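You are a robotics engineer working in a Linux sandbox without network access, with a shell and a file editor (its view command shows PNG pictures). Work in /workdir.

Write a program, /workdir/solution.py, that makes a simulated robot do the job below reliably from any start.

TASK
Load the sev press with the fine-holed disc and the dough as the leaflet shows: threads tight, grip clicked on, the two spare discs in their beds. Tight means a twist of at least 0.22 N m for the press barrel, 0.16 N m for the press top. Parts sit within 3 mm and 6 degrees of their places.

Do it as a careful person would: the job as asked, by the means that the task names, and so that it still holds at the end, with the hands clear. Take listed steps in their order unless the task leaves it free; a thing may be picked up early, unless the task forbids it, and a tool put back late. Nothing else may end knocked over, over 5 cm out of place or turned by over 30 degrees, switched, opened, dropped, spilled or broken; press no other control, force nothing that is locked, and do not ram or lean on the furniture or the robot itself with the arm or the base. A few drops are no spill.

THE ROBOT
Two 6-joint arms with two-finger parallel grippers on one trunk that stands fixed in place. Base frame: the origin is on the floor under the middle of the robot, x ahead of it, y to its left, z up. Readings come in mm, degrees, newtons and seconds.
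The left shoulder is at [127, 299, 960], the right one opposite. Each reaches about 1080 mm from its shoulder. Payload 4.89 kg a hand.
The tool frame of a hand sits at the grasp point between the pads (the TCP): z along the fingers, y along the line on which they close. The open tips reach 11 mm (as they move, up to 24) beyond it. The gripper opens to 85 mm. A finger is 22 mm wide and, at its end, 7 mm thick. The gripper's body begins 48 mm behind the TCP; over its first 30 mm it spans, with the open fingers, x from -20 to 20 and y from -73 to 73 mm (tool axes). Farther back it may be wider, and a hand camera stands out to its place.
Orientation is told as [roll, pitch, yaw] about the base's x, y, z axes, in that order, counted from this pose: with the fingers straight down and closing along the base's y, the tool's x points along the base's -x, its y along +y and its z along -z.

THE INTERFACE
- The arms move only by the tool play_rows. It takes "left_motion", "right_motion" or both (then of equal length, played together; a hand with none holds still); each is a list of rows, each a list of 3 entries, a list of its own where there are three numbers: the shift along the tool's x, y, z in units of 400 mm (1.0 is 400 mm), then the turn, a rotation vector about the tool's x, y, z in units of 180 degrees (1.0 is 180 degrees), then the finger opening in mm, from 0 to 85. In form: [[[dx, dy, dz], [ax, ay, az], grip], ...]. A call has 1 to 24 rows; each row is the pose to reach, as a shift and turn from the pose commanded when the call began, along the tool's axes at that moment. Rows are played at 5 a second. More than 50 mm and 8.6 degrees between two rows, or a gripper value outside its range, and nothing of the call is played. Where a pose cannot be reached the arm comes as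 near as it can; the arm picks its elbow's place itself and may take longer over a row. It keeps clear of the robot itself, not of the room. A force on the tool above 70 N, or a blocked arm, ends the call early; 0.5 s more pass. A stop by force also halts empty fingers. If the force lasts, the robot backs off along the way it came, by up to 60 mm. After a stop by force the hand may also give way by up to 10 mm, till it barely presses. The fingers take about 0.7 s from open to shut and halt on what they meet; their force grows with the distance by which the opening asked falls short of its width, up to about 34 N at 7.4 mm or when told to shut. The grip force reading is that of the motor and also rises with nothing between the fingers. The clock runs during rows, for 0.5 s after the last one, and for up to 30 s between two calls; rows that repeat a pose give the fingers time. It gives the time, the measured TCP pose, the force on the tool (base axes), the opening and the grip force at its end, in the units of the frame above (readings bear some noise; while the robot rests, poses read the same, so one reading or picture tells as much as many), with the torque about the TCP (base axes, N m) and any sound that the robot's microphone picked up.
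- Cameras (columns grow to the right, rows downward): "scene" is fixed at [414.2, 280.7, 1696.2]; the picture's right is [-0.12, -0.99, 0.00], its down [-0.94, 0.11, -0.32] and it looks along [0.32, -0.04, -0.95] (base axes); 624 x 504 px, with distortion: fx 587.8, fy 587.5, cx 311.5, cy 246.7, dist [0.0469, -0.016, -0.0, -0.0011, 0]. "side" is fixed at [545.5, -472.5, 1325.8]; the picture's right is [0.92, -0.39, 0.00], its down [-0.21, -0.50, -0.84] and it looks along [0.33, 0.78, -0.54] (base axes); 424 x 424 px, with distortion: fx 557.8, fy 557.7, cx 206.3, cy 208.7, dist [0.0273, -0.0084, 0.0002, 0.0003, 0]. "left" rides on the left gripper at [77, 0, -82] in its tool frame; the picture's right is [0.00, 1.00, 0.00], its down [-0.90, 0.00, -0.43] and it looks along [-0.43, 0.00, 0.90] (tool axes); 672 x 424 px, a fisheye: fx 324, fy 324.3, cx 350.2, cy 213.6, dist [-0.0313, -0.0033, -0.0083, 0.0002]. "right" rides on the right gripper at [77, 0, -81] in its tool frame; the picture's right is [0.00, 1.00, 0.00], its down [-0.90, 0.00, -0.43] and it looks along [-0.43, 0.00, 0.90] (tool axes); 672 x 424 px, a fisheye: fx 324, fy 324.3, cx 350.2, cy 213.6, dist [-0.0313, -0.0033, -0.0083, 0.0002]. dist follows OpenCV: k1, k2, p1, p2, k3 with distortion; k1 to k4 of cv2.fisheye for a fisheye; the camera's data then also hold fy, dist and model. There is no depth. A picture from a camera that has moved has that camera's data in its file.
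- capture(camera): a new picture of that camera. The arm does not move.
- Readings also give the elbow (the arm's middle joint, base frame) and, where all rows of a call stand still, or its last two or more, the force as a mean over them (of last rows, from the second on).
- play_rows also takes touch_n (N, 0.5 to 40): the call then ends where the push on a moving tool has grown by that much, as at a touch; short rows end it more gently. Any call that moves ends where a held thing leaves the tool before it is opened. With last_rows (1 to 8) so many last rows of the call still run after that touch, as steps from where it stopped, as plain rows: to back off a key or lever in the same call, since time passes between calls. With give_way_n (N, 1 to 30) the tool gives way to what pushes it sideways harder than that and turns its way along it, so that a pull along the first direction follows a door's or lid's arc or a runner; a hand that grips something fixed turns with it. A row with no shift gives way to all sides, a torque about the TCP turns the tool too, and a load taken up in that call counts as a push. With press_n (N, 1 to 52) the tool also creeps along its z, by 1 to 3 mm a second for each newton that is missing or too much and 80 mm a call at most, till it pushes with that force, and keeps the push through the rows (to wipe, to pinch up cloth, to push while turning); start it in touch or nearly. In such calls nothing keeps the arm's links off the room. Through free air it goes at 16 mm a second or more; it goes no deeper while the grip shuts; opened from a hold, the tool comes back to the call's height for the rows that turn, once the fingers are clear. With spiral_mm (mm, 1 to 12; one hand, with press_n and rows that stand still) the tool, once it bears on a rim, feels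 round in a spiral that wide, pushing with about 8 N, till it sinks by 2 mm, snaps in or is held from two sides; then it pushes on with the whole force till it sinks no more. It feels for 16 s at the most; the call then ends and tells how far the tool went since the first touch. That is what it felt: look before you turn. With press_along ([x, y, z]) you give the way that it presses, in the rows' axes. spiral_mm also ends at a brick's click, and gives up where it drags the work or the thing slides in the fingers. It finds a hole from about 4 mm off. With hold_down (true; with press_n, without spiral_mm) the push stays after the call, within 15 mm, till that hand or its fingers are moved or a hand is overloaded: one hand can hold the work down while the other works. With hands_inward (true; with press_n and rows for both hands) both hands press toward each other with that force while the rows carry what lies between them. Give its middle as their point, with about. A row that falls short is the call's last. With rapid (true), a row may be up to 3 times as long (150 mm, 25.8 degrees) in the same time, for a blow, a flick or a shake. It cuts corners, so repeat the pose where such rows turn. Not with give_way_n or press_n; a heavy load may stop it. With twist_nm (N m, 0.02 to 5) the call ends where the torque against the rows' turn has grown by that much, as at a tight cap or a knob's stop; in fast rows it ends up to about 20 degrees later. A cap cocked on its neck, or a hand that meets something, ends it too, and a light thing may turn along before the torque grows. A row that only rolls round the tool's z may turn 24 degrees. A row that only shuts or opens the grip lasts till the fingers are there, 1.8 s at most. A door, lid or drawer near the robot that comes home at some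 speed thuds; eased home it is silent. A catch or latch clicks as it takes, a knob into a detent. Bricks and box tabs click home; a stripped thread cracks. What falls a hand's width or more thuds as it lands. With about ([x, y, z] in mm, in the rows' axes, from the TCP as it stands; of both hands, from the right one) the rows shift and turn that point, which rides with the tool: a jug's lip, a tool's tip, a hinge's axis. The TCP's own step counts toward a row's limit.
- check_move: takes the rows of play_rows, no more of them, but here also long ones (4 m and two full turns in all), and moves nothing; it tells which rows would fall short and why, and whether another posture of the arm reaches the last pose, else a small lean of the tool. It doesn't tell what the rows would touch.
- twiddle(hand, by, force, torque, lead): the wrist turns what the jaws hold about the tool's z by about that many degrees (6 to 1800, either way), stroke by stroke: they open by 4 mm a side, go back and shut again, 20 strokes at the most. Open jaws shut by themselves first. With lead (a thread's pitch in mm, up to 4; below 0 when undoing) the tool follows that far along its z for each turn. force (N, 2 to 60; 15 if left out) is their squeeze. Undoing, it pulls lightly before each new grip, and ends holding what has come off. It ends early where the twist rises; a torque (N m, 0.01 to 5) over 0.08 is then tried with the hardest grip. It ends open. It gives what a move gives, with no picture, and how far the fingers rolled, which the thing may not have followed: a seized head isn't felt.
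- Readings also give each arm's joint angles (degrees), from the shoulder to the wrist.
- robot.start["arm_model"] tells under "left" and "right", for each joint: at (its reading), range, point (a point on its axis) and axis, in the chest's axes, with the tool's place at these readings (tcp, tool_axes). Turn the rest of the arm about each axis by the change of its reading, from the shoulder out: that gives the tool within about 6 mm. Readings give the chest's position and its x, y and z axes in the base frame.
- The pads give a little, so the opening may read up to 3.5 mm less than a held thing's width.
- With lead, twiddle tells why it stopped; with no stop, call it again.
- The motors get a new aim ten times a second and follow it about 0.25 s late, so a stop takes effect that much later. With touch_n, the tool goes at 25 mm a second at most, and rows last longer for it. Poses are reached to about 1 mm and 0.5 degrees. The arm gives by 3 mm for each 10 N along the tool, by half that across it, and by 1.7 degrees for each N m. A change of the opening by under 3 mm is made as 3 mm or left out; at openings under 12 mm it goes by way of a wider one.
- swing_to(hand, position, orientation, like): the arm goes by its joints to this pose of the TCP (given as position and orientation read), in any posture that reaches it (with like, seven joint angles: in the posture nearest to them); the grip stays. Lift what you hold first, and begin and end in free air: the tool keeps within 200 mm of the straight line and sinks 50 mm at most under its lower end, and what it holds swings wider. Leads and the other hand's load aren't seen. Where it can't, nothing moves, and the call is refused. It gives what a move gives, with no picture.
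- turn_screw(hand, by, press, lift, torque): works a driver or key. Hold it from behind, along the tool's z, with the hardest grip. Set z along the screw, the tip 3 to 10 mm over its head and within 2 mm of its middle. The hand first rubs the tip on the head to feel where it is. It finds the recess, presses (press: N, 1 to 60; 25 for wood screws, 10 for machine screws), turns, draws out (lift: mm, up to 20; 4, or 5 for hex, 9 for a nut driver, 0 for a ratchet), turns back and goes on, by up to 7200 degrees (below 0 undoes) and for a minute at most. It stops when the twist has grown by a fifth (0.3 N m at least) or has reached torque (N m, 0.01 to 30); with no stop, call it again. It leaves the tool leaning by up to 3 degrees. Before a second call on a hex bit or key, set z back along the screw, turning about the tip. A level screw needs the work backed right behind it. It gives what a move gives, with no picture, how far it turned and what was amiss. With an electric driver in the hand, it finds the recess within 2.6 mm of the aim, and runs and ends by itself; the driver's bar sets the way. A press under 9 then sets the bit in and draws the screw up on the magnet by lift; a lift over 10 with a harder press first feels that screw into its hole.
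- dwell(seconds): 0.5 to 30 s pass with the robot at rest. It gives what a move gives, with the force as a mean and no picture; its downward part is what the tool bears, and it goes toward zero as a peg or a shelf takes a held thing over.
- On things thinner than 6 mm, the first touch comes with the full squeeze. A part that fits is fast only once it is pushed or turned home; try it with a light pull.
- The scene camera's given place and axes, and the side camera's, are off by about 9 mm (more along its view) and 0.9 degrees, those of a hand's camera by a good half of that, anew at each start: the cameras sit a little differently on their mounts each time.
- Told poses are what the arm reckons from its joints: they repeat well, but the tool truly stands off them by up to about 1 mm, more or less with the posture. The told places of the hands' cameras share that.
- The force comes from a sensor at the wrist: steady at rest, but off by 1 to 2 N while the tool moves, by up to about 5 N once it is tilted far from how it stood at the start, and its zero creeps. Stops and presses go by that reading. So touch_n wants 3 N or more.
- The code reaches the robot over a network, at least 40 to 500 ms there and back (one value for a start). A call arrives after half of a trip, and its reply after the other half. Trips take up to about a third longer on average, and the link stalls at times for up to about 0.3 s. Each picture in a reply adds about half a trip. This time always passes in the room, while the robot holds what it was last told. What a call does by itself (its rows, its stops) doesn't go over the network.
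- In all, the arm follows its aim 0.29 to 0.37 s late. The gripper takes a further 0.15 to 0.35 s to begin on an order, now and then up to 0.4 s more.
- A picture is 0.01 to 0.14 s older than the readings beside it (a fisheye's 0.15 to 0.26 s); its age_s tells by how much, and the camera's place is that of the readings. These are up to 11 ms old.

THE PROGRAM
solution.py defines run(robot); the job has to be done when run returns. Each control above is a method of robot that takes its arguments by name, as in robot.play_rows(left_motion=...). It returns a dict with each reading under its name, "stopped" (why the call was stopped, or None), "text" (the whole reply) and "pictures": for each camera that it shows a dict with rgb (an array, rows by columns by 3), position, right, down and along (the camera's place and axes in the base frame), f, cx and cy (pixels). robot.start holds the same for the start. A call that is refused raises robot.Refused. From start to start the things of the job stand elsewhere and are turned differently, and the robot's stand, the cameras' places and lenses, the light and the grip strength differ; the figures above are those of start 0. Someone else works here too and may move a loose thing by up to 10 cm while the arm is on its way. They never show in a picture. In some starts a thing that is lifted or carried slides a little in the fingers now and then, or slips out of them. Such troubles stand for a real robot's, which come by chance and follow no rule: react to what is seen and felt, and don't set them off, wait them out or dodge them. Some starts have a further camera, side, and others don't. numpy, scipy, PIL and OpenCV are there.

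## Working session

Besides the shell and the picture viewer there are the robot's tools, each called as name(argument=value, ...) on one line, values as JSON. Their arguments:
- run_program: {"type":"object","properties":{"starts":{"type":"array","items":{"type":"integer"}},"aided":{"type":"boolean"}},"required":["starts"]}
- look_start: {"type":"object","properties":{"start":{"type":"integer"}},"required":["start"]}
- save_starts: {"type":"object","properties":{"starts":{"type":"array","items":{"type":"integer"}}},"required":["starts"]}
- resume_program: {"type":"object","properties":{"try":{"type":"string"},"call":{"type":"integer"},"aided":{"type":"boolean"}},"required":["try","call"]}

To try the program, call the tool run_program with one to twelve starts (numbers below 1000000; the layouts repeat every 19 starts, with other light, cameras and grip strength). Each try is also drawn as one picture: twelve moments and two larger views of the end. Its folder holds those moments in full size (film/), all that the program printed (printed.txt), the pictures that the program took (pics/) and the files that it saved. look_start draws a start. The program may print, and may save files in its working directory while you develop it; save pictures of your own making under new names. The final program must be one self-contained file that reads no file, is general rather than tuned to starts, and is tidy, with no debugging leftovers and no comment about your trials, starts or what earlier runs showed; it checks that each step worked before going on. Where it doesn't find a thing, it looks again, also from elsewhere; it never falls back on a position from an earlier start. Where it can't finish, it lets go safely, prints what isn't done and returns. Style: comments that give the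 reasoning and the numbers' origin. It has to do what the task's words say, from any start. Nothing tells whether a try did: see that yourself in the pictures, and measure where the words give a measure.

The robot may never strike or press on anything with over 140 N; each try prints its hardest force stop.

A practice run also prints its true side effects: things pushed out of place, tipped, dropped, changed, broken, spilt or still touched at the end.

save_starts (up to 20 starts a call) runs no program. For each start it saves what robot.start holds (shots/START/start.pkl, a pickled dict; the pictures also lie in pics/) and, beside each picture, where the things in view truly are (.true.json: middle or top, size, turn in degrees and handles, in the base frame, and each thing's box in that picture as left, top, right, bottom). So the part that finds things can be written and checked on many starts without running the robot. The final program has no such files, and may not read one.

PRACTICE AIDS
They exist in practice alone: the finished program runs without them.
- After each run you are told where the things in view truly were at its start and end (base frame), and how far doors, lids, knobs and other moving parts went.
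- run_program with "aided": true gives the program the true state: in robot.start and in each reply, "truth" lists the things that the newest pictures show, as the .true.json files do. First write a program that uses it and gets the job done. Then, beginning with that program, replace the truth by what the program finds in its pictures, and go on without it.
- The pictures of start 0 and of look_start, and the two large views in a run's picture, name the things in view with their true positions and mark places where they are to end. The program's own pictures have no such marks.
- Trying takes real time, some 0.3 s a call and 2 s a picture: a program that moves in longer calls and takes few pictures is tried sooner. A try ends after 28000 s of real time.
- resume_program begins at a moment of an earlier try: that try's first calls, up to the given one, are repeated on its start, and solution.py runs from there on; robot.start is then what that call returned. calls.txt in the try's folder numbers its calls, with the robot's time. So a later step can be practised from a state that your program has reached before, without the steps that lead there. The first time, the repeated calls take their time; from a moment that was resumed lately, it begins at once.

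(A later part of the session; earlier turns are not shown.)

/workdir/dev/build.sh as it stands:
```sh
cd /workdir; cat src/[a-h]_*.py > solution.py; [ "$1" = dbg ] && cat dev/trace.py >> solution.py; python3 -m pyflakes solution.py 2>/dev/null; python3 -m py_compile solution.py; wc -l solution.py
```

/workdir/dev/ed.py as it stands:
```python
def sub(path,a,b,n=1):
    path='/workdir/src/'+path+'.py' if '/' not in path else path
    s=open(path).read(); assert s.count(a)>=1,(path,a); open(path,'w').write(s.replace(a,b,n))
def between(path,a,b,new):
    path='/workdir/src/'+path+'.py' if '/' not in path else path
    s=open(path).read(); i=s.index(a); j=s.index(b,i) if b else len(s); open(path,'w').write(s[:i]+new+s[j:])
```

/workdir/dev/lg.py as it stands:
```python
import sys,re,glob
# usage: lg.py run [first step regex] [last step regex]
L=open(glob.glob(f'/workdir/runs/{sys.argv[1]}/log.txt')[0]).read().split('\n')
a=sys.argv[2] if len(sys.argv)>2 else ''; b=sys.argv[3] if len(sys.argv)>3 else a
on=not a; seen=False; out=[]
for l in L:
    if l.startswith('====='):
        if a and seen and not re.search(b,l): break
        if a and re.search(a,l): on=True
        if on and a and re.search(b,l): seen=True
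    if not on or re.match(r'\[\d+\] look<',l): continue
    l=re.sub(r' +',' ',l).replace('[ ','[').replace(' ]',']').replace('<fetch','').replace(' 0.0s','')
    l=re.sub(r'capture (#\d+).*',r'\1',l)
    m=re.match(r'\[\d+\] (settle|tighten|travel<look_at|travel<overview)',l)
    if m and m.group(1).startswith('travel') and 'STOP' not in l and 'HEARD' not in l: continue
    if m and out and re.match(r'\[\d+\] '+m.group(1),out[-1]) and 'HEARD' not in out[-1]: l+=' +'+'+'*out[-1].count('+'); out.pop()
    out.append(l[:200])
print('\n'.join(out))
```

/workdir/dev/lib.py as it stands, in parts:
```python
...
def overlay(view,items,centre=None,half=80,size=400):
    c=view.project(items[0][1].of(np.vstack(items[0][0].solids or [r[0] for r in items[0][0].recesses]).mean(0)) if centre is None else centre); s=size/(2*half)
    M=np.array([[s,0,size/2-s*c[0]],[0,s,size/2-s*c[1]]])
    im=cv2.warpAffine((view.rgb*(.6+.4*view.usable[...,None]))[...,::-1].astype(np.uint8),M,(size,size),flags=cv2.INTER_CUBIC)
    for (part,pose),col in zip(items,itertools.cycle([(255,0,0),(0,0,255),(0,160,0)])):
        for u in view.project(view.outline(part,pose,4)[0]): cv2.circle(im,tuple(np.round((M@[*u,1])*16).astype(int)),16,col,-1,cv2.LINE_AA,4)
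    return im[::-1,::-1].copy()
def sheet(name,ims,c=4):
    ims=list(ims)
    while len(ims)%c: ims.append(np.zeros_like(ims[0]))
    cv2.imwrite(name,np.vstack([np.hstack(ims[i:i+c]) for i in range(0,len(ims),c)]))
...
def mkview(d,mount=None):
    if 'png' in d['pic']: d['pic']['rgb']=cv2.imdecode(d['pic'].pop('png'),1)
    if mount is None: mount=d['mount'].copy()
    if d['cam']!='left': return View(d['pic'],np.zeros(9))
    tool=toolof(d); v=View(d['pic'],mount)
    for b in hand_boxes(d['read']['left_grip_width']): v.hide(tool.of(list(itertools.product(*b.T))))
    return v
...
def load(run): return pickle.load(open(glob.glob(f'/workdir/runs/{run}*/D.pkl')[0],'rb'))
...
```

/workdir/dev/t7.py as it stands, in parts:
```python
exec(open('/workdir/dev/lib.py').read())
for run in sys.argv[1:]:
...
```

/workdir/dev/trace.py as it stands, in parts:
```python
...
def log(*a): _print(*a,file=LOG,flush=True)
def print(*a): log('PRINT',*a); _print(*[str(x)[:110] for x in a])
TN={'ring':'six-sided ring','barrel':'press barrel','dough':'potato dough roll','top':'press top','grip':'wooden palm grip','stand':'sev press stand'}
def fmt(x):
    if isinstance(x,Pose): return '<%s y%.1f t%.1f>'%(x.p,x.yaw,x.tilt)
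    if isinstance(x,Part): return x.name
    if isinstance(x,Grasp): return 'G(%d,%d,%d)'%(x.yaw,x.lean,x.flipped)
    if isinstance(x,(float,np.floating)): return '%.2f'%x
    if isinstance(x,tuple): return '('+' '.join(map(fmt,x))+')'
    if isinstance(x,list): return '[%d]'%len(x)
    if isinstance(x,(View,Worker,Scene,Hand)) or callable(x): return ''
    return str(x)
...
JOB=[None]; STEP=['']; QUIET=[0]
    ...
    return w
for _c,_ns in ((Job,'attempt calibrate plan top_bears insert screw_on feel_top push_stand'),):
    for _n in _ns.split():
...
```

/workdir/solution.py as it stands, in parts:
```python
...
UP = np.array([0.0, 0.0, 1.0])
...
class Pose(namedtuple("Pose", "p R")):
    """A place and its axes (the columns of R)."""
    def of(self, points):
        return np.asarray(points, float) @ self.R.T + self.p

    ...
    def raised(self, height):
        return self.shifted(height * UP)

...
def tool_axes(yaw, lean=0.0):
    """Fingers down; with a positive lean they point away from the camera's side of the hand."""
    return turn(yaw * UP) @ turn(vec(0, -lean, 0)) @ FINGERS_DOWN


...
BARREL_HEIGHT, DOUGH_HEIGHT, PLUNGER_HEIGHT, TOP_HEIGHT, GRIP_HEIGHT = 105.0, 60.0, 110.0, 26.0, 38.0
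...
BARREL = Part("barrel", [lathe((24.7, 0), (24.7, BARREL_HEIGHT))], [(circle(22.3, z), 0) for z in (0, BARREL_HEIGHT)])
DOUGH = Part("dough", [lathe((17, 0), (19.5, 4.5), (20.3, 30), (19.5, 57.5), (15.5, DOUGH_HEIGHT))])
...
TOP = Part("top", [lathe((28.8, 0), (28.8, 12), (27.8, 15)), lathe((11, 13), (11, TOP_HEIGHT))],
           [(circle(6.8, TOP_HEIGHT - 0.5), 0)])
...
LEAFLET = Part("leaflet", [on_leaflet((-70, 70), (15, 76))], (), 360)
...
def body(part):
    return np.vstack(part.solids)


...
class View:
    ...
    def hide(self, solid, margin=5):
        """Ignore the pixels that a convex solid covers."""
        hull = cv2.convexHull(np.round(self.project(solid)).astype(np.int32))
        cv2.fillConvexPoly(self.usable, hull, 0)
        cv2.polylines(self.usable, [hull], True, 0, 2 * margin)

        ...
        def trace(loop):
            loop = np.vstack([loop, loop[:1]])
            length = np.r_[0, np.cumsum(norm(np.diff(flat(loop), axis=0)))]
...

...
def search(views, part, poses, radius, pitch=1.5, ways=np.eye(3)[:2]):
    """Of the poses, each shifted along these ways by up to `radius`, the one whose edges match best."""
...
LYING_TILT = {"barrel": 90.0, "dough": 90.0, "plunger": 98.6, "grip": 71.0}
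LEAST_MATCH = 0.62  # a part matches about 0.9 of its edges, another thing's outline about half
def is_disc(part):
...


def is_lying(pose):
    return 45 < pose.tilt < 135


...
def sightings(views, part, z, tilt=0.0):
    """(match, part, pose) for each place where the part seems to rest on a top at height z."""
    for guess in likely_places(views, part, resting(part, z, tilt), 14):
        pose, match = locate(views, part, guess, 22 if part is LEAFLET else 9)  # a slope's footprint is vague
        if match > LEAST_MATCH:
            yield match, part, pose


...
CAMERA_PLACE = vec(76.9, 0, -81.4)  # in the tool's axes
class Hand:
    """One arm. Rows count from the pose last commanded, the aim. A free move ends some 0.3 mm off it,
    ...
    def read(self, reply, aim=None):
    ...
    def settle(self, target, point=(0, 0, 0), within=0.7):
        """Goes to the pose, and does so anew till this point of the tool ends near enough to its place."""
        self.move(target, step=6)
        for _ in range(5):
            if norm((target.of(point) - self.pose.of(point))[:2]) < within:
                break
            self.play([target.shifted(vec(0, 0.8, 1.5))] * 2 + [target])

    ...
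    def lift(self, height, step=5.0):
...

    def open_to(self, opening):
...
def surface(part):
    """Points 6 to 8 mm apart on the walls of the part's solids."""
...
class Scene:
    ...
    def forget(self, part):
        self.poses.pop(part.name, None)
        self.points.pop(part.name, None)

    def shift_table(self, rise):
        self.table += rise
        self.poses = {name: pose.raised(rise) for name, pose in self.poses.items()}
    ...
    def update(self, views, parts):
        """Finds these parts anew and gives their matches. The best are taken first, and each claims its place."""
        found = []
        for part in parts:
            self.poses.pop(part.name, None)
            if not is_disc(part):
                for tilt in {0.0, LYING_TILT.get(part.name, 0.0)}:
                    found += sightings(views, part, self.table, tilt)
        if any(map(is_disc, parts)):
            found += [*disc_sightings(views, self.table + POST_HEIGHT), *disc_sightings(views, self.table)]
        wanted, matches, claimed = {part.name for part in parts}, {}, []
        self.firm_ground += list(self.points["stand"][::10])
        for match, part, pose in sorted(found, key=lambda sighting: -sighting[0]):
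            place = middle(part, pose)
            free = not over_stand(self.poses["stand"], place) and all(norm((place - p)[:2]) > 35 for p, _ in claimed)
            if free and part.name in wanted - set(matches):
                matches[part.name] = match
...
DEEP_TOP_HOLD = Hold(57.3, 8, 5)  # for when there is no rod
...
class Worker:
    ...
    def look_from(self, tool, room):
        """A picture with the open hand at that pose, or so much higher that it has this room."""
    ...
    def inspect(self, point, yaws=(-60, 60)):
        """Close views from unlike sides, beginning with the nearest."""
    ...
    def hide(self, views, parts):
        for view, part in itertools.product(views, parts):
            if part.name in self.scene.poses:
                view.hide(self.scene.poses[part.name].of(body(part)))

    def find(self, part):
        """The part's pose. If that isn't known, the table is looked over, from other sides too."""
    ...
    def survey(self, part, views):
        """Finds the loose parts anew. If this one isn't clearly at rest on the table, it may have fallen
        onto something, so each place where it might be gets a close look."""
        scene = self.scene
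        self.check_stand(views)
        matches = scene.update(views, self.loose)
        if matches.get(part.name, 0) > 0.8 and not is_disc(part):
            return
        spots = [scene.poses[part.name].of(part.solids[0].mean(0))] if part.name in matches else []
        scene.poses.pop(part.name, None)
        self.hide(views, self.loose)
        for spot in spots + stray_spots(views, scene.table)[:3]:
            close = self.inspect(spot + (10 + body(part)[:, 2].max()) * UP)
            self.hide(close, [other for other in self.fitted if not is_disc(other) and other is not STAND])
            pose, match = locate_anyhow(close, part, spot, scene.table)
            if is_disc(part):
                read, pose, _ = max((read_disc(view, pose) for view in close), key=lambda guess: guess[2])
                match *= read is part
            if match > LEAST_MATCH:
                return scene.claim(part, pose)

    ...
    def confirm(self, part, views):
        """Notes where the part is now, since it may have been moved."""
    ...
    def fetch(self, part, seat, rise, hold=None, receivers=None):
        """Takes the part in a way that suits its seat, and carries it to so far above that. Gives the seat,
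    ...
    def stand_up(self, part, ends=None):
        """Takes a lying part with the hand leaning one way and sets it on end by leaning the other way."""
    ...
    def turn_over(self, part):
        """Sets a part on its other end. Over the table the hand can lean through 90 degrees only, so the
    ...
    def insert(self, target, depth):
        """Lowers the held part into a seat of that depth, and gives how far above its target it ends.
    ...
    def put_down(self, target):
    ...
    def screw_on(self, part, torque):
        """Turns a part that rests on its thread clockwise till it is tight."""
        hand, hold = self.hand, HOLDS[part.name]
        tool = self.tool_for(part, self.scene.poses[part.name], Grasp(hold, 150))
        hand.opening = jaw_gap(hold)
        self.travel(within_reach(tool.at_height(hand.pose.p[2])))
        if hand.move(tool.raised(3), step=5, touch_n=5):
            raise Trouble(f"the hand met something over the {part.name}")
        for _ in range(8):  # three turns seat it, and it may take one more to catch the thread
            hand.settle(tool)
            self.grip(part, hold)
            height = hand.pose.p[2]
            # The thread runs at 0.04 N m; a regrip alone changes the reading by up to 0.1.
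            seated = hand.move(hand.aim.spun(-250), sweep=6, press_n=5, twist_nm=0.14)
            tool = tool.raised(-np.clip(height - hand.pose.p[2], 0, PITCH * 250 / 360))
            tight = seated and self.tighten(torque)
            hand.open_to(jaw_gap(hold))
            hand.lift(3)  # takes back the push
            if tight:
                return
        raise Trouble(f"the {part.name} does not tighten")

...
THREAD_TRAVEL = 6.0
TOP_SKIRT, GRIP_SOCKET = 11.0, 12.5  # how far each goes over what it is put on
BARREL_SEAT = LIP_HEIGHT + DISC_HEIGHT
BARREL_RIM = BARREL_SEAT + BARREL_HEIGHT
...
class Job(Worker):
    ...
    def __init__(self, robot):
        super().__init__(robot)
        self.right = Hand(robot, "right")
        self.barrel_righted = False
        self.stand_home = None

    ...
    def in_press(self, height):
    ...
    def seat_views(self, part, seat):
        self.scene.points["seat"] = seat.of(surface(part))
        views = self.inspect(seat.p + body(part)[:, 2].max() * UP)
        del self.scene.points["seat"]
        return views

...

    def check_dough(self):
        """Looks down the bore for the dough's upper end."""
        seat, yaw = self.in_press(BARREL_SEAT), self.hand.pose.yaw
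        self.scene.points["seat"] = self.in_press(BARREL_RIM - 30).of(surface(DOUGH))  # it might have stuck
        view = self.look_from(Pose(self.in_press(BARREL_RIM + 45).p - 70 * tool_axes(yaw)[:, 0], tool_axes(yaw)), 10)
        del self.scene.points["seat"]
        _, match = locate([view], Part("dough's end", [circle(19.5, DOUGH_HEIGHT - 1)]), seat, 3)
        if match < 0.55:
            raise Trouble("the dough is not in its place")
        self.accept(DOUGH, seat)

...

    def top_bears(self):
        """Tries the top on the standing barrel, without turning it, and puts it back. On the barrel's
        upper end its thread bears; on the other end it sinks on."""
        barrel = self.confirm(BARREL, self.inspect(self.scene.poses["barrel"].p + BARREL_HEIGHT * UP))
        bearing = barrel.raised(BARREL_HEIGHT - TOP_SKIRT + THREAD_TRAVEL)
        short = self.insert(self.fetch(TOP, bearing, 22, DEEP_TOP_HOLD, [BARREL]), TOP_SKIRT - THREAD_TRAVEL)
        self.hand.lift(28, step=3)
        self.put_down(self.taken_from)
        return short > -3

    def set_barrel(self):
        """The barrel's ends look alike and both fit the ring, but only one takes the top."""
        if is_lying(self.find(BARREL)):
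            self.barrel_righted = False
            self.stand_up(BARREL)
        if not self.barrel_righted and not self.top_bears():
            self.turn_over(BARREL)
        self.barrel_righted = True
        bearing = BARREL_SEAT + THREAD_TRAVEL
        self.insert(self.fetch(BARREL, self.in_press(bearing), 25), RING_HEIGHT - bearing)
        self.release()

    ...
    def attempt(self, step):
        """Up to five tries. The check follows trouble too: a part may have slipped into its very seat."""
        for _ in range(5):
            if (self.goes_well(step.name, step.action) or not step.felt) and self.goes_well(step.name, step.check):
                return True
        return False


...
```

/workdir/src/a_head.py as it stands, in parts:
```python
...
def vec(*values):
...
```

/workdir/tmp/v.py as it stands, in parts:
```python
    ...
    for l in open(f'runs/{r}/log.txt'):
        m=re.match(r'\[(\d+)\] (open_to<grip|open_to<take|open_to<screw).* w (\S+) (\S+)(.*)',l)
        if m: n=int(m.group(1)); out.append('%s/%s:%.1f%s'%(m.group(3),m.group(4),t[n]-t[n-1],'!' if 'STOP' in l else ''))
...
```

View /workdir/tmp/a.png

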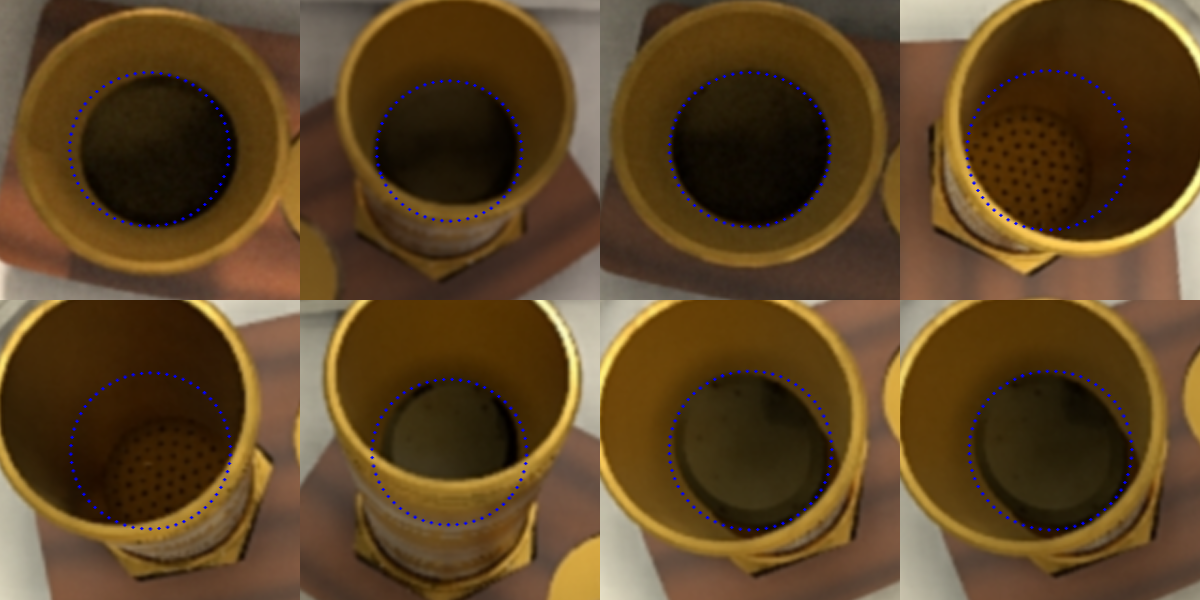

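```bash
cd /workdir; cat > /tmp/e.py <<'E'
import sys; sys.path.insert(0,'/workdir/dev')
from ed import *
between('h_job','    def check_dough','        del self.scene.points["seat"]\n        _, match','''    def check_dough(self):
        """Looks down the bore for the dough's upper end. The hand is beside it, which needs no more reach."""
        seat, axes = self.in_press(BARREL_SEAT), tool_axes(90)
        self.scene.points["seat"] = self.in_press(BARREL_RIM - 30).of(surface(DOUGH))  # it might have stuck
        view = self.look_from(Pose(self.in_press(BARREL_RIM + 45).p - CAMERA_PLACE[0] * axes[:, 0], axes), 10)
''')
between('h_job','    def top_bears','        bearing = BARREL_SEAT + THREAD_TRAVEL','''    def try_top_on_barrel(self):
        """Tries the top on the standing barrel, without turning it, and puts it back. On the barrel's
        upper end its thread bears; on the other end it sinks on."""
        barrel = self.confirm(BARREL, self.inspect(self.scene.poses["barrel"].p + BARREL_HEIGHT * UP))
        bearing = barrel.raised(BARREL_HEIGHT - TOP_SKIRT + THREAD_TRAVEL)
        short = self.insert(self.fetch(TOP, bearing, 22, DEEP_TOP_HOLD, [BARREL]), TOP_SKIRT - THREAD_TRAVEL)
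        self.barrel_end = "upper" if short > -3 else "lower"
        self.hand.lift(28, step=3)
        self.put_down(self.taken_from)

    def set_barrel(self):
        """The barrel's ends look alike and both fit the ring, but only one takes the top."""
        self.find(TOP)
        if is_lying(self.find(BARREL)):
            self.barrel_end = None
            self.stand_up(BARREL)
        if not self.barrel_end:
            self.try_top_on_barrel()
        if self.barrel_end == "lower":
            self.barrel_end = None
            self.turn_over(BARREL)
            self.barrel_end = "upper"
''')
sub('h_job','self.barrel_righted = False\n','self.barrel_end = None  # the one that points up, if that is known\n')
sub('h_job','Up to five tries.','Up to eight tries.')
sub('h_job','for _ in range(5):\n            if (self','for _ in range(8):\n            if (self')
sub('f_scene','''            self.poses.pop(part.name, None)
            if not is_disc(part):
                for tilt in {0.0, LYING_TILT.get(part.name, 0.0)}:
                    found += sightings(views, part, self.table, tilt)
''','''            for tilt in {0.0, LYING_TILT.get(part.name, 0.0)}:
                found += sightings(views, part, self.table, tilt)
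''')
sub('f_scene','''        for part in parts:
            for tilt''','''        for part in itertools.filterfalse(is_disc, parts):
            for tilt''')
sub('g_work','''        self.hide(views, self.loose)
''','''        self.hide(views, [*self.loose, LEAFLET])
''')
sub('g_work','''                view.hide(self.scene.poses[part.name].of(body(part)))''','''                view.hide(self.scene.points[part.name])''')
sub('g_work','''            if match > LEAST_MATCH:
                return scene.claim''','''            if match > 0.72:  # with all six freedoms, other things' edges match up to 0.65
                return scene.claim''')
sub('/workdir/dev/trace.py','top_bears','try_top_on_barrel')
sub('/workdir/dev/trace.py','''    if isinstance(x,list)''','''    if isinstance(x,dict): return ' '.join('%s %.2f'%(k[:7],v) for k,v in x.items())
    if isinstance(x,list)''')
sub('/workdir/dev/trace.py','''def print(*a): log('PRINT',*a); _print(*[str(x)[:110] for x in a])''','''def print(*a):
    log('PRINT',*a)
    if a[0].startswith(('Not done','The sev')): _print(a[0][:50])''')
E
python3 /tmp/e.py
cat > dev/drop.py <<'E'

# ======== practice only: lets go of parts at random points of a carry
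RNG=np.random.default_rng(); DROPS={}; P_DROP=0.6
_play=Hand.play
def play(self,poses,**o):
    J=JOB[0]; who=sys._getframe(2).f_code.co_name
    if J and J.held and who=='carry' and len(poses)>5 and DROPS.get((STEP[0],J.held.name),0)<1 and RNG.random()<P_DROP*(0.5 if 'barrel into' in STEP[0] else 1):
        DROPS[STEP[0],J.held.name]=1
        _play(self,poses[:RNG.integers(1,len(poses)-1)])
        log('   DROP',J.held.name,fmt(self.pose@J.in_hand))
        keep=self.opening; self.open_to(self.width+12); self.open_to(keep)
        self.stopped='dropped'; return self.stopped
    return _play(self,poses,**o)
Hand.play=play
E
cat > dev/ev.py <<'E'
# usage: ev.py RUN... : only the events of each step that had trouble
import sys,re
for run in sys.argv[1:]:
    print('#',run); L=open(f'/workdir/runs/{run}/log.txt').read()
    for s in L.split('=====')[1:]:
        if not re.search(r'PRINT (?!The sev)|Traceback|SLID',s): continue
        print('==',s.split('\n')[0]); last=None; n=''; want=None; seen=set()
        for l in s.split('\n')[1:]:
            m=re.match(r'\[(\d+)\]',l); n=m.group(1) if m else n
            l=re.sub(r' +',' ',l).replace('[ ','[').replace(' ]',']').strip()
            if 'held thing left' in l and l[0]=='[' or l.startswith('DROP'): want=3
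            if l.startswith('> plan'): want=0
            if l.startswith('PRINT'): l='! '+l.split(': ',1)[-1][:60]
            if re.match(r'! the .* is not in its place',l) and last and last[0] in '!T' or 'did not arrive (dropped' in l: last='!'; continue
            if l[:1]=='!' or re.match('DROP|SLID|> locate_anyhow|Traceback|File|\w*Error',l) or (l.startswith('TRUE') and want):
                if l.startswith('TRUE'): want-=1
                if l in seen and l[0]!='!': continue
                if l!=last: print(' ',n,l[:130].replace('.0,',',').replace('.0]',']'))
                last=l; seen.add(l)
E
sh dev/build.sh dbg; cat dev/drop.py >> solution.py
```

```text
1693 solution.py
```

run_program(starts=[20,21,23,24,25,26], aided=true)

```text
start 20: the program ran to its end; ended at 1658 s after 865 calls; force stops 0; side effects: none; picture: runs/053_start20/film.png
truly, at the start (base frame, mm): sev press stand middle [831.0, 295.0, 754.0], turned -91.0 degrees; six-sided ring middle [684.0, 351.0, 749.0], turned -124.0 degrees; fine-holed disc middle [694.0, 161.0, 761.0], turned -90.0 degrees; potato dough roll middle [763.0, 103.0, 770.0], turned 13.0 degrees; plunger middle [928.0, 373.0, 795.0], turned -52.0 degrees; star disc middle [694.0, 83.0, 761.0], turned -90.0 degrees; slotted disc middle [694.0, 239.0, 761.0], turned -90.0 degrees; press barrel middle [788.0, 496.0, 765.0], turned -9.0 degrees; press top middle [896.0, 483.0, 753.0], turned 111.0 degrees; wooden palm grip middle [615.0, 108.0, 759.0], turned 126.0 degrees; folded blue t-shirt middle [825.0, -128.0, 771.0], turned -89.0 degrees; folded blue t-shirt middle [823.0, -125.0, 750.0], turned -91.0 degrees; disc board middle [694.0, 161.0, 750.0], turned -90.0 degrees
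truly, at the end (base frame, mm): sev press stand middle [831.0, 295.0, 754.0], turned -91.0 degrees; six-sided ring middle [832.0, 356.0, 770.0], turned -155.0 degrees; fine-holed disc middle [831.0, 357.0, 766.0], turned -98.0 degrees; potato dough roll middle [832.0, 354.0, 797.0], turned 16.0 degrees; plunger middle [832.0, 356.0, 881.0], turned -45.0 degrees; star disc middle [831.0, 288.0, 765.0], turned -90.0 degrees; slotted disc middle [829.0, 226.0, 765.0], turned -97.0 degrees; press barrel middle [832.0, 356.0, 820.0], turned 156.0 degrees; press top middle [832.0, 356.0, 874.0], turned 116.0 degrees; wooden palm grip middle [684.0, 2.0, 759.0], turned -43.0 degrees; disc board middle [694.0, 161.0, 750.0], turned -90.0 degrees
Not done: grip onto the rod; grip clicked on; stan

start 21: the program ran to its end; ended at 639 s after 293 calls; force stops 0; side effects: none; picture: runs/053_start21/film.png
truly, at the start (base frame, mm): sev press stand middle [831.0, 284.0, 754.0], turned -73.0 degrees; six-sided ring middle [693.0, 368.0, 749.0], turned 1.0 degrees; fine-holed disc middle [693.0, 203.0, 761.0], turned -79.0 degrees; potato dough roll middle [891.0, 128.0, 770.0], turned -94.0 degrees; plunger middle [872.0, 476.0, 795.0], turned 61.0 degrees; star disc middle [708.0, 127.0, 761.0], turned -79.0 degrees; slotted disc middle [678.0, 280.0, 761.0], turned -79.0 degrees; press barrel middle [668.0, 486.0, 765.0], turned 109.0 degrees; press top middle [783.0, 461.0, 753.0], turned -30.0 degrees; wooden palm grip middle [717.0, -7.0, 759.0], turned -122.0 degrees; folded blue t-shirt middle [825.0, -178.0, 771.0], turned -89.0 degrees; folded blue t-shirt middle [823.0, -175.0, 750.0], turned -91.0 degrees; disc board middle [693.0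, 203.0, 750.0], turned -79.0 degrees; steel saucer middle [857.0, 50.0, 745.0], turned 180.0 degrees
truly, at the end (base frame, mm): sev press stand middle [831.0, 284.0, 754.0], turned -73.0 degrees; six-sided ring middle [693.0, 368.0, 749.0], turned 1.0 degrees; fine-holed disc middle [693.0, 203.0, 761.0], turned -79.0 degrees; potato dough roll middle [891.0, 128.0, 770.0], turned -94.0 degrees; plunger middle [872.0, 476.0, 795.0], turned 61.0 degrees; star disc middle [737.0, 149.0, 752.0], turned -83.0 degrees; slotted disc middle [678.0, 280.0, 761.0], turned -79.0 degrees; press barrel middle [668.0, 486.0, 765.0], turned 109.0 degrees; press top middle [783.0, 461.0, 753.0], turned -30.0 degrees; wooden palm grip middle [717.0, -7.0, 759.0], turned -122.0 degrees; disc board middle [693.0, 203.0, 750.0], turned -79.0 degrees
Not done: star disc into its bed; slotted disc int

start 23: the program ran to its end; ended at 640 s after 322 calls; force stops 0; side effects: none; picture: runs/053_start23/film.png
truly, at the start (base frame, mm): sev press stand middle [853.0, 237.0, 754.0], turned -120.0 degrees; six-sided ring middle [648.0, 324.0, 749.0], turned 63.0 degrees; fine-holed disc middle [672.0, 158.0, 761.0], turned -74.0 degrees; potato dough roll middle [930.0, 70.0, 770.0], turned -12.0 degrees; plunger middle [941.0, 478.0, 795.0], turned -158.0 degrees; star disc middle [694.0, 83.0, 761.0], turned -74.0 degrees; slotted disc middle [650.0, 233.0, 761.0], turned -74.0 degrees; press barrel middle [647.0, 455.0, 765.0], turned -133.0 degrees; press top middle [763.0, 449.0, 753.0], turned 0.0 degrees; wooden palm grip middle [744.0, -22.0, 759.0], turned 95.0 degrees; disc board middle [672.0, 158.0, 750.0], turned -74.0 degrees; steel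 saucer middle [857.0, 50.0, 745.0], turned 180.0 degrees; folded blue t-shirt middle [825.0, -178.0, 771.0], turned -89.0 degrees; folded blue t-shirt middle [823.0, -175.0, 750.0], turned -91.0 degrees
truly, at the end (base frame, mm): sev press stand middle [853.0, 237.0, 754.0], turned -120.0 degrees; six-sided ring middle [884.0, 290.0, 770.0], turned 60.0 degrees; fine-holed disc middle [759.0, 203.0, 756.0], turned -84.0 degrees; potato dough roll middle [930.0, 70.0, 770.0], turned -12.0 degrees; plunger middle [941.0, 478.0, 795.0], turned -158.0 degrees; star disc middle [849.0, 231.0, 765.0], turned -60.0 degrees; slotted disc middle [818.0, 178.0, 765.0], turned -119.0 degrees; press barrel middle [647.0, 455.0, 765.0], turned -133.0 degrees; press top middle [763.0, 449.0, 753.0], turned 0.0 degrees; wooden palm grip middle [744.0, -22.0, 759.0], turned 95.0 degrees; disc board middle [672.0, 158.0, 750.0], turned -74.0 degrees
Not done: fine-holed disc into the ring; barrel in

start 24: the program ran to its end; ended at 651 s after 340 calls; force stops 0; side effects: none; picture: runs/053_start24/film.png
truly, at the start (base frame, mm): sev press stand middle [864.0, 233.0, 754.0], turned -100.0 degrees; six-sided ring middle [727.0, 374.0, 749.0], turned -38.0 degrees; fine-holed disc middle [750.0, 190.0, 761.0], turned -90.0 degrees; potato dough roll middle [972.0, 155.0, 770.0], turned 102.0 degrees; plunger middle [925.0, 431.0, 795.0], turned 21.0 degrees; star disc middle [749.0, 112.0, 761.0], turned -90.0 degrees; slotted disc middle [750.0, 268.0, 761.0], turned -90.0 degrees; press barrel middle [723.0, 462.0, 792.0], turned 166.0 degrees; press top middle [820.0, 403.0, 753.0], turned 97.0 degrees; wooden palm grip middle [812.0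, 41.0, 759.0], turned -86.0 degrees
truly, at the end (base frame, mm): sev press stand middle [864.0, 233.0, 754.0], turned -100.0 degrees; six-sided ring middle [727.0, 374.0, 749.0], turned -38.0 degrees; fine-holed disc middle [750.0, 190.0, 761.0], turned -90.0 degrees; potato dough roll middle [972.0, 155.0, 770.0], turned 102.0 degrees; plunger middle [925.0, 431.0, 795.0], turned 21.0 degrees; star disc middle [862.0, 226.0, 765.0], turned -99.0 degrees; slotted disc middle [781.0, 233.0, 748.0], turned -94.0 degrees; press barrel middle [723.0, 462.0, 792.0], turned 166.0 degrees; press top middle [820.0, 403.0, 753.0], turned 97.0 degrees; wooden palm grip middle [812.0, 41.0, 759.0], turned -86.0 degrees; disc board middle [750.0, 190.0, 750.0], turned -90.0 degrees
Not done: slotted disc into its bed; ring into the

start 25: the program ran to its end; ended at 1165 s after 588 calls; force stops 0; side effects: sev dough broken; picture: runs/053_start25/film.png
truly, at the start (base frame, mm): sev press stand middle [869.0, 241.0, 754.0], turned -80.0 degrees; six-sided ring middle [672.0, 367.0, 749.0], turned -24.0 degrees; fine-holed disc middle [715.0, 207.0, 761.0], turned -80.0 degrees; potato dough roll middle [754.0, 4.0, 770.0], turned -106.0 degrees; plunger middle [930.0, 456.0, 795.0], turned 13.0 degrees; star disc middle [728.0, 130.0, 761.0], turned -80.0 degrees; slotted disc middle [702.0, 284.0, 761.0], turned -80.0 degrees; press barrel middle [655.0, 460.0, 765.0], turned 173.0 degrees; press top middle [812.0, 440.0, 753.0], turned -141.0 degrees; wooden palm grip middle [683.0, 13.0, 759.0], turned -83.0 degrees; disc board middle [715.0, 207.0, 750.0], turned -80.0 degrees; folded blue t-shirt middle [825.0, -178.0, 771.0], turned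 -89.0 degrees; folded blue t-shirt middle [823.0, -175.0, 750.0], turned -91.0 degrees; steel saucer middle [857.0, 50.0, 745.0], turned 180.0 degrees
truly, at the end (base frame, mm): sev press stand middle [869.0, 241.0, 754.0], turned -80.0 degrees; six-sided ring middle [858.0, 301.0, 770.0], turned -85.0 degrees; fine-holed disc middle [859.0, 301.0, 766.0], turned -95.0 degrees; potato dough roll middle [797.0, 128.0, 770.0], turned -117.0 degrees; plunger middle [930.0, 456.0, 795.0], turned 13.0 degrees; star disc middle [870.0, 234.0, 765.0], turned -79.0 degrees; slotted disc middle [881.0, 173.0, 765.0], turned -89.0 degrees; press barrel middle [858.0, 301.0, 820.0], turned -78.0 degrees; press top middle [812.0, 439.0, 753.0], turned -141.0 degrees; wooden palm grip middle [683.0, 13.0, 759.0], turned -83.0 degrees; disc board middle [715.0, 207.0, 750.0], turned -80.0 degrees
Not done: dough into the barrel; plunger into the

start 26: the program ran to its end; ended at 1955 s after 1001 calls; force stops 0; side effects: none; picture: runs/053_start26/film.png
truly, at the start (base frame, mm): sev press stand middle [894.0, 318.0, 754.0], turned 93.0 degrees; six-sided ring middle [741.0, 500.0, 749.0], turned 25.0 degrees; fine-holed disc middle [698.0, 235.0, 761.0], turned -87.0 degrees; potato dough roll middle [625.0, 247.0, 770.0], turned -2.0 degrees; plunger middle [901.0, 485.0, 795.0], turned 129.0 degrees; star disc middle [702.0, 157.0, 761.0], turned -87.0 degrees; slotted disc middle [694.0, 313.0, 761.0], turned -87.0 degrees; press barrel middle [622.0, 520.0, 765.0], turned -98.0 degrees; press top middle [715.0, 402.0, 753.0], turned -132.0 degrees; wooden palm grip middle [674.0, 68.0, 759.0], turned -28.0 degrees; disc board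 middle [698.0, 235.0, 750.0], turned -87.0 degrees; folded blue t-shirt middle [825.0, -128.0, 771.0], turned -89.0 degrees; folded blue t-shirt middle [823.0, -125.0, 750.0], turned -91.0 degrees; steel saucer middle [857.0, 100.0, 745.0], turned 180.0 degrees
truly, at the end (base frame, mm): sev press stand middle [895.0, 318.0, 754.0], turned 93.0 degrees; six-sided ring middle [897.0, 257.0, 770.0], turned 29.0 degrees; fine-holed disc middle [898.0, 256.0, 766.0], turned -91.0 degrees; potato dough roll middle [899.0, 256.0, 797.0], turned -152.0 degrees; plunger middle [897.0, 257.0, 882.0], turned 120.0 degrees; star disc middle [894.0, 327.0, 765.0], turned -89.0 degrees; slotted disc middle [891.0, 388.0, 765.0], turned -87.0 degrees; press barrel middle [897.0, 257.0, 820.0], turned -24.0 degrees; press top middle [897.0, 257.0, 874.0], turned -172.0 degrees; wooden palm grip middle [659.0, 103.0, 759.0], turned -77.0 degrees; disc board middle [699.0, 237.0, 750.0], turned -87.0 degrees
Not done: grip onto the rod; grip clicked on; stan
```

```bash
cd /workdir; python3 dev/ev.py 053_start{21,23,24} | awk '{k=$0; sub(/^ *[0-9]+/,"",k); if(c[k]++<2)print}' | cut -c1-125 | head -75
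```

```text
# 053_start21
==  star disc into its bed t=82
  46 DROP star disc <[725.7 148.6 790.6] y-17.9 t0.0>
  52 TRUE star disc [737, 149, 752] -83.0 26 [736, 768]
  76 > locate_anyhow [2] star disc [1068.8 -75.8 759.4] 738.91 -> (<[1066.8 -80.7 742.7] y-79.7 t63.7> 0.67) 0.2s
  82 > locate_anyhow [2] star disc [1101.1 -118.4 757.8] 738.91 -> (<[1097.6 -106.5 744.9] y-1.3 t4.1> 0.69) 0.2s
  102 > locate_anyhow [2] star disc [997. -149.6 766.8] 738.91 -> (<[1004.4 -146.3 758.3] y0.9 t6.3> 0.55) 0.2s
  108 > locate_anyhow [2] star disc [1095.4 -134.9 766.2] 738.91 -> (<[1094.2 -122.7 753.1] y-56.8 t53.6> 0.65) 0.2s
  114 > locate_anyhow [2] star disc [964.6 -71.8 818.2] 738.91 -> (<[958.6 -71.6 807.7] y-82.4 t43.1> 0.56) 0.2s
  114 ! the star disc is not to be seen
  141 > locate_anyhow [2] star disc [1067.7 -75.1 758.2] 738.91 -> (<[1055.4 -86. 752.7] y-101.4 t18.8> 0.58) 0.2s
  161 > locate_anyhow [2] star disc [1000.2 -148.9 766.7] 738.91 -> (<[994.2 -134.5 764.7] y-33.2 t66.3> 0.60) 0.2s
  167 > locate_anyhow [2] star disc [979.7 -70.2 816.] 738.91 -> (<[984.2 -83.1 802.1] y-91.3 t26.0> 0.53) 0.2s
  173 > locate_anyhow [2] star disc [1027.1 -89.8 756.2] 738.91 -> (<[1016. -93.9 756.8] y-51.0 t11.1> 0.60) 0.2s
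  173 ! the star disc is not to be seen
  200 > locate_anyhow [2] star disc [1066.3 -74.7 759.7] 738.91 -> (<[1066.9 -80.1 740.7] y-75.9 t59.2> 0.62) 0.2s
  220 > locate_anyhow [2] star disc [995.5 -143.9 769.2] 738.91 -> (<[994.5 -130.3 765.9] y-39.8 t65.9> 0.62) 0.2s
  226 > locate_anyhow [2] star disc [965.2 -71. 818.8] 738.91 -> (<[959.5 -68.7 810.8] y-65.1 t40.1> 0.53) 0.2s
  232 > locate_anyhow [2] star disc [1064.4 -170.3 765.4] 738.91 -> (<[1067.5 -166.2 764.7] y-177.5 t39.5> 0.60) 0.2s
  259 > locate_anyhow [2] star disc [1068.6 -75.4 759.3] 738.91 -> (<[1067.2 -81.8 742.4] y-81.2 t65.3> 0.79) 0.2s
  259 ! the star disc stands on its edge
  267 ! the star disc stands on its edge
  293 ! star disc into its bed; slotted disc into its bed; ring into
# 053_start23
==  slotted disc into its bed t=127
  74 DROP slotted disc <[674.6 225.9 790.1] y-79.9 t0.1>
  80 TRUE slotted disc [695, 228, 746] -58.0 11 [739, 753]
  104 > locate_anyhow [2] slotted disc [694.1 229.3 741.1] 738.71 -> (<[694.4 229.1 743.9] y1.6 t12.0> 0.98) 0.3s
  114 ! the hand did not arrive (stopped in row 5 (left hand): the h
  141 > locate_anyhow [2] slotted disc [695.2 229.4 741.1] 738.71 -> (<[695.2 229. 744.] y1.9 t12.0> 0.97) 0.3s
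==  ring into the stand t=331
  177 DROP ring <[857.3 294.9 787.8] y53.4 t0.3>
  183 TRUE six-sided ring [857, 294, 777] 111.0 0 [768, 786]
  204 > locate_anyhow [2] ring [859.7 289.6 776.6] 738.71 -> (<[857.4 295. 766.7] y-8.9 t0.0> 0.84) 3.7s
==  fine-holed disc into the ring t=444
  234 DROP fine-holed disc <[766.2 218. 801.8] y5.4 t0.0>
  240 TRUE fine-holed disc [760, 203, 757] -85.0 40 [733, 780]
  264 > locate_anyhow [2] fine-holed disc [991. -155.9 741.1] 738.71 -> (<[994.8 -144.7 733.6] y-89.2 t24.6> 0.74) 0.2s
  264 ! there is no room to take the fine-holed disc
  272 ! there is no room to take the fine-holed disc
  322 ! fine-holed disc into the ring; barrel into the ring; barrel 
# 053_start24
==  star disc into its bed t=78
  46 DROP star disc <[842.8 206.7 790.5] y-38.5 t0.1>
  52 TRUE star disc [844, 212, 769] -97.0 0 [768, 770]
  89 > locate_anyhow [2] star disc [830.3 209.9 762.5] 738.61 -> (<[842.4 202. 758.] y42.8 t38.0> 0.48) 0.2s
  95 > locate_anyhow [2] star disc [1124.6 -80.9 751.4] 738.61 -> (<[1126.7 -99.5 756.2] y52.2 t13.2> 0.80) 0.2s
  101 > locate_anyhow [2] star disc [1137.3 -110.1 761.3] 738.61 -> (<[1137.3 -117.5 763.5] y-79.9 t52.3> 0.79) 0.2s
  126 TRUE star disc [846, 214, 769] -97.0 0 [768, 770]
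  170 TRUE star disc [852, 218, 769] -97.0 0 [768, 771]
==  slotted disc into its bed t=461
  246 DROP slotted disc <[783.1 232.5 790.3] y-94.1 t0.0>
  252 TRUE slotted disc [781, 233, 748] -94.0 15 [740, 756]
  276 > locate_anyhow [2] slotted disc [778.6 226.7 764.4] 738.61 -> (<[770.6 230.7 753.4] y4.3 t39.2> 0.52) 0.2s
  282 > locate_anyhow [2] slotted disc [1126.4 -81.6 748.7] 738.61 -> (<[1130.7 -85.5 734.1] y-118.6 t67.9> 0.72) 0.2s
  282 ! the slotted disc stands on its edge
  290 ! the slotted disc stands on its edge
  340 ! slotted disc into its bed; ring into the stand; fine-holed d/workdir/dev/ev.py:15: SyntaxWarning: invalid escape sequence '\w'
  if l[:1]=='!' or re.match('DROP|SLID|> locate_anyhow|Traceback|File|\w*Error',l) or (l.startswith('TRUE') and want):
```

```bash
cd /workdir; sed -i "s/re.match('DROP|SLID/re.match(r'DROP|SLID/" dev/ev.py; python3 dev/ev.py 053_start{20,25,26} | awk '/^#/{delete c}{k=$0; sub(/^ *[0-9]+/,"",k); if(c[k]++<2)print}' | grep -v "anyhow.* \[\(9[6-9]\|1[01][0-9][0-9]\)" | cut -c1-125 | head -90
cat > /tmp/v.py <<'E'
exec(open('/workdir/dev/lib.py').read())
ims=[]
for run,n,name in (('053_start21',52,'star disc'),('053_start23',240,'fine-holed disc'),('053_start24',252,'slotted disc')):
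    D=[d for d in load(run) if d['n']>=n][:5]
    c=vec(*D[0]['truth'][name]['centre'])
    for d in D: ims.append(overlay(mkview(d),[],c,half=90 if d is D[0] else 50,size=240))
sheet('/workdir/tmp/a.png',ims,5)
E
python3 /tmp/v.py
```

```text
# 053_start20
==  ring into the stand t=213
  131 DROP ring <[702.4 351.9 788.4] y52.1 t0.1>
  137 TRUE six-sided ring [685, 348, 749] -123.0 0 [740, 758]
==  barrel into the ring t=343
  200 ! the barrel is not where it was
  229 SLID barrel [0. 0.2 -2.2] [-0. -0. -0.]
==  dough into the barrel t=613
  331 ! the dough did not come up
  334 TRUE potato dough roll [763, 102, 788] 11.0 0 [758, 818]
  334 SLID dough [-0.2 -0.3 3.3] [0. -0.7 -0.]
  340 TRUE potato dough roll [763, 103, 770] 11.0 0 [740, 800]
  352 SLID dough [1.5 0.2 4.2] [0. 0.9 -0.]
==  grip onto the rod t=930
  488 DROP grip <[634.2 129.2 952.4] y0.8 t0.0>
  494 TRUE wooden palm grip [684, 2, 759] -43.0 180 [740, 778]
  516 > locate_anyhow [2] grip [685.3 -11. 755.] 739.71 -> (<[694.2 2.2 733.9] y125.8 t23.8> 0.74) 0.9s
  519 ! the grip is not where it was
  571 > locate_anyhow [2] grip [676.2 -7.5 755.] 739.71 -> (<[675. 2.3 769.5] y-2.3 t151.3> 0.66) 0.9s
  583 ! the grip is not to be seen
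  608 > locate_anyhow [2] grip [688. -10.7 755.] 739.71 -> (<[694. 2. 733.8] y129.9 t23.4> 0.73) 0.8s
  611 ! the grip is not where it was
  669 > locate_anyhow [2] grip [677.6 -8.7 755.] 739.71 -> (<[675. -0.4 768.] y27.4 t149.0> 0.68) 0.8s
  687 ! the grip is not to be seen
  712 > locate_anyhow [2] grip [685.8 -11. 755.] 739.71 -> (<[694.3 2.3 734.1] y134.7 t23.8> 0.70) 0.8s
  826 > locate_anyhow [2] grip [683.9 3.4 746.7] 739.71 -> (<[696.1 1.3 737.8] y-177.5 t29.7> 0.69) 1.0s
  865 ! grip onto the rod; grip clicked on; stand back in its place
# 053_start25
==  slotted disc into its bed t=122
  73 DROP slotted disc <[702.3 283.8 781.3] y-81.0 t0.0>
  103 > locate_anyhow [2] slotted disc [702.1 283.6 762.] 739.61 -> (<[702.2 283.9 759.6] y-155.2 t0.0> 0.84) 0.2s
==  ring into the stand t=295
  166 DROP ring <[741.8 341.5 788.9] y14.9 t0.3>
  172 TRUE six-sided ring [745, 340, 749] -43.0 0 [740, 758]
==  barrel into the ring t=427
  241 DROP barrel <[602.3 466.3 847.7] y-7.2 t90.2>
  247 TRUE press barrel [653, 460, 765] -97.0 90 [740, 790]
  313 SLID barrel [-0.6 -0.3 -1.9] [0. 0. 0.]
==  dough into the barrel t=784
  411 DROP dough <[796.6 128.3 891.6] y0.0 t0.1>
  417 TRUE potato dough roll [797, 128, 770] -120.0 0 [740, 800]
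  438 ! the dough did not come up
  461 > locate_anyhow [2] dough [797. 128.7 770.] 739.61 -> (<[797. 130.3 737.4] y178.1 t2.9> 0.76) 0.8s
  464 ! the dough is not where it was
  485 > locate_anyhow [2] dough [797. 129. 770.] 739.61 -> (<[796.8 130.5 735.6] y3.9 t3.2> 0.81) 0.7s
  488 ! the dough is not where it was
  509 > locate_anyhow [2] dough [797. 128.6 770.] 739.61 -> (<[797.1 130.2 735.7] y-1.2 t2.8> 0.79) 0.7s
  533 > locate_anyhow [2] dough [796.9 129. 770.] 739.61 -> (<[796.9 130.3 735.7] y4.2 t3.0> 0.79) 0.8s
  557 > locate_anyhow [2] dough [796.9 128.9 770.] 739.61 -> (<[796.8 130.6 735.8] y3.7 t3.2> 0.78) 0.7s
  581 > locate_anyhow [2] dough [797. 128.5 770.] 739.61 -> (<[797. 130.5 735.5] y-101.2 t3.2> 0.77) 0.8s
  588 ! dough into the barrel; plunger into the barrel; plunger down
# 053_start26
==  slotted disc into its bed t=125
  74 DROP slotted disc <[743.4 331.5 791.6] y-88.5 t0.1>
  80 TRUE slotted disc [745, 329, 741] -84.0 0 [740, 742]
  103 > locate_anyhow [2] slotted disc [745. 329.2 742.1] 739.71 -> (<[744.6 329.4 739.7] y-2.5 t0.0> 0.95) 0.3s
==  barrel into the ring t=322
  228 DROP barrel <[664.9 477.2 797.4] y0.0 t0.0>
==  dough into the barrel t=624
  326 DROP dough <[760.8 253. 891.1] y-3.5 t0.3>
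  332 TRUE potato dough roll [751, 202, 759] 9.0 90 [732, 787]
  358 SLID dough [-7.7 0.1 5.4] [-0. 8.8 -0.]
==  grip onto the rod t=992
  501 DROP grip <[674.1 69.4 860.6] y0.0 t0.0>
  507 TRUE wooden palm grip [659, 103, 759] -77.0 169 [735, 782]
  507 TRUE disc board [699, 237, 750] -87.0 0 [740, 760]
  573 ! the grip is not to be seen
  642 ! the grip is not to be seen
  666 > locate_anyhow [2] grip [698.9 316.8 755.] 739.71 -> (<[703.1 309.3 755.2] y97.3 t146.3> 0.45) 0.9s
  877 > locate_anyhow [2] grip [698.9 316.8 755.] 739.71 -> (<[699.6 315. 732.4] y155.9 t26.2> 0.47) 1.0s
  1001 ! grip onto the rod; grip clicked on; stand back in its place
```

View /workdir/tmp/a.png

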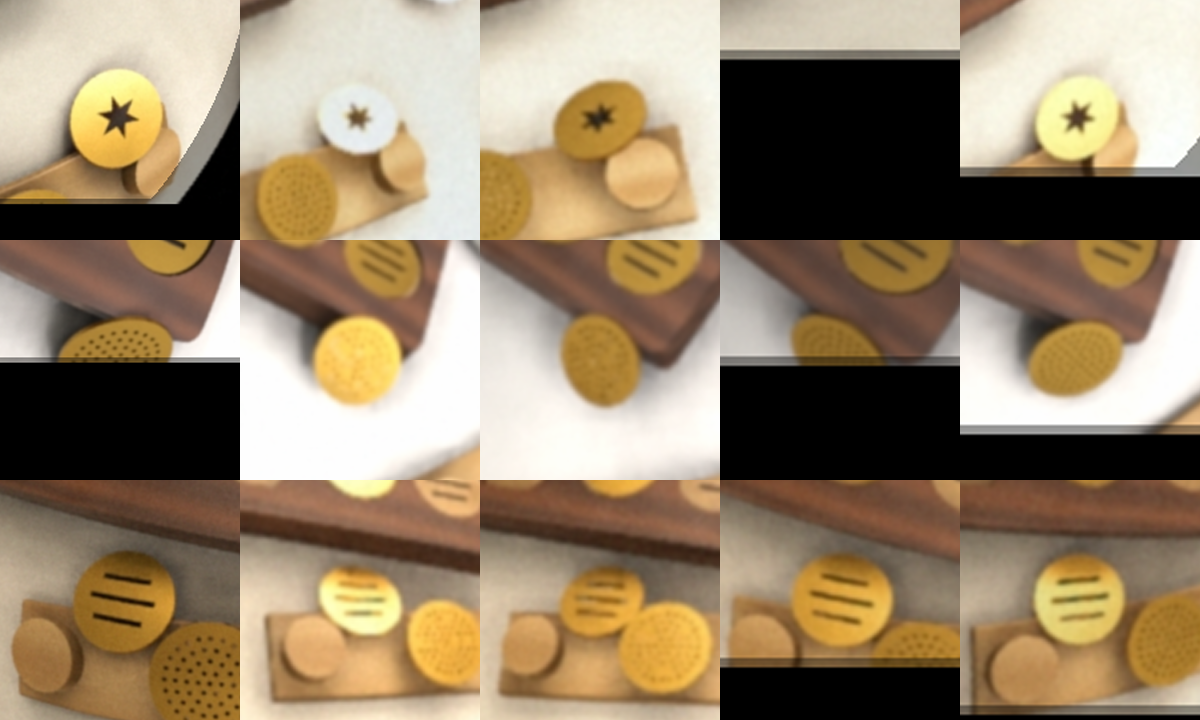

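```bash
cd /workdir
for r in 052_start19 052_start22 052_start31 053_start20 053_start25 053_start26; do echo $r $(grep -m1 "open_to<feel_top" runs/$r/log.txt | sed 's/.* w //'); python3 dev/lg.py $r "dough into" | grep "open_to<grip\|grip<take\|lift<take\|travel<carry" | sed 's/ \[[-0-9. ]*\] \[[-0-9. ]*\] F.* w / /; s/(left hand).*//' | tr '\n' ' '; echo; done; grep -n "^43[6-8]\b" runs/053_start25/calls.txt | cut -c1-300
```

```text
052_start19 0.0 19.1
[308] open_to<grip 43.2 0.0  [309] grip<take 35.6 2.5  [310] lift<take 35.6 2.5  [311] travel<carry 35.6 2.7  
052_start22 0.0 27.9
[303] open_to<grip 42.5 0.1  [304] grip<take 34.6 3.8  [305] lift<take 34.6 3.4  [306] travel<carry 34.6 3.6  
052_start31 0.0 34.3
[433] open_to<grip 42.4 0.1  [434] grip<take 32.7 4.6  [435] lift<take 32.7 4.0  [436] travel<carry 32.7 4.2  
053_start20 0.0 31.0
[329] open_to<grip 42.4 0.0  [330] grip<take 35.6 3.2  [331] lift<take 35.2 3.6 STOP stopped in row 3  [332] travel<carry 35.2 3.7  [347] open_to<grip 42.8 0.0  [348] grip<take 34.8 3.7  [349] lift<take 35.2 3.5  [350] travel<carry 34.8 2.7  
053_start25 0.0 22.6
[408] open_to<grip 42.8 0.0  [409] grip<take 34.7 2.6  [410] lift<take 34.7 1.7  [411] travel<carry 34.7 2.1  [436] open_to<grip 42.5 0.0  [437] grip<take 31.6 20.8  [438] lift<take 35.3 3.0 STOP stopped in row 2  [439] travel<carry 34.4 0.0 STOP stopped in row 5  
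053_start26 0.0 22.5
[323] open_to<grip 42.6 0.0  [324] grip<take 32.3 5.3  [325] lift<take 32.3 5.3  [326] travel<carry 32.3 5.2  [352] open_to<grip 42.2 0.1  [353] grip<take 33.1 6.9  [354] lift<take 33.1 6.5  [355] travel<carry 33.1 5.9  [356] travel<carry 33.1 6.5  [368] open_to<grip 42.6 0.0  [369] grip<take 32.7 4.5  [370] lift<take 32.7 4.0  [371] travel<carry 32.7 4.2  
436:436 851.2 s play_rows
437:437 852.4 s play_rows
438:438 853.1 s play_rows
```

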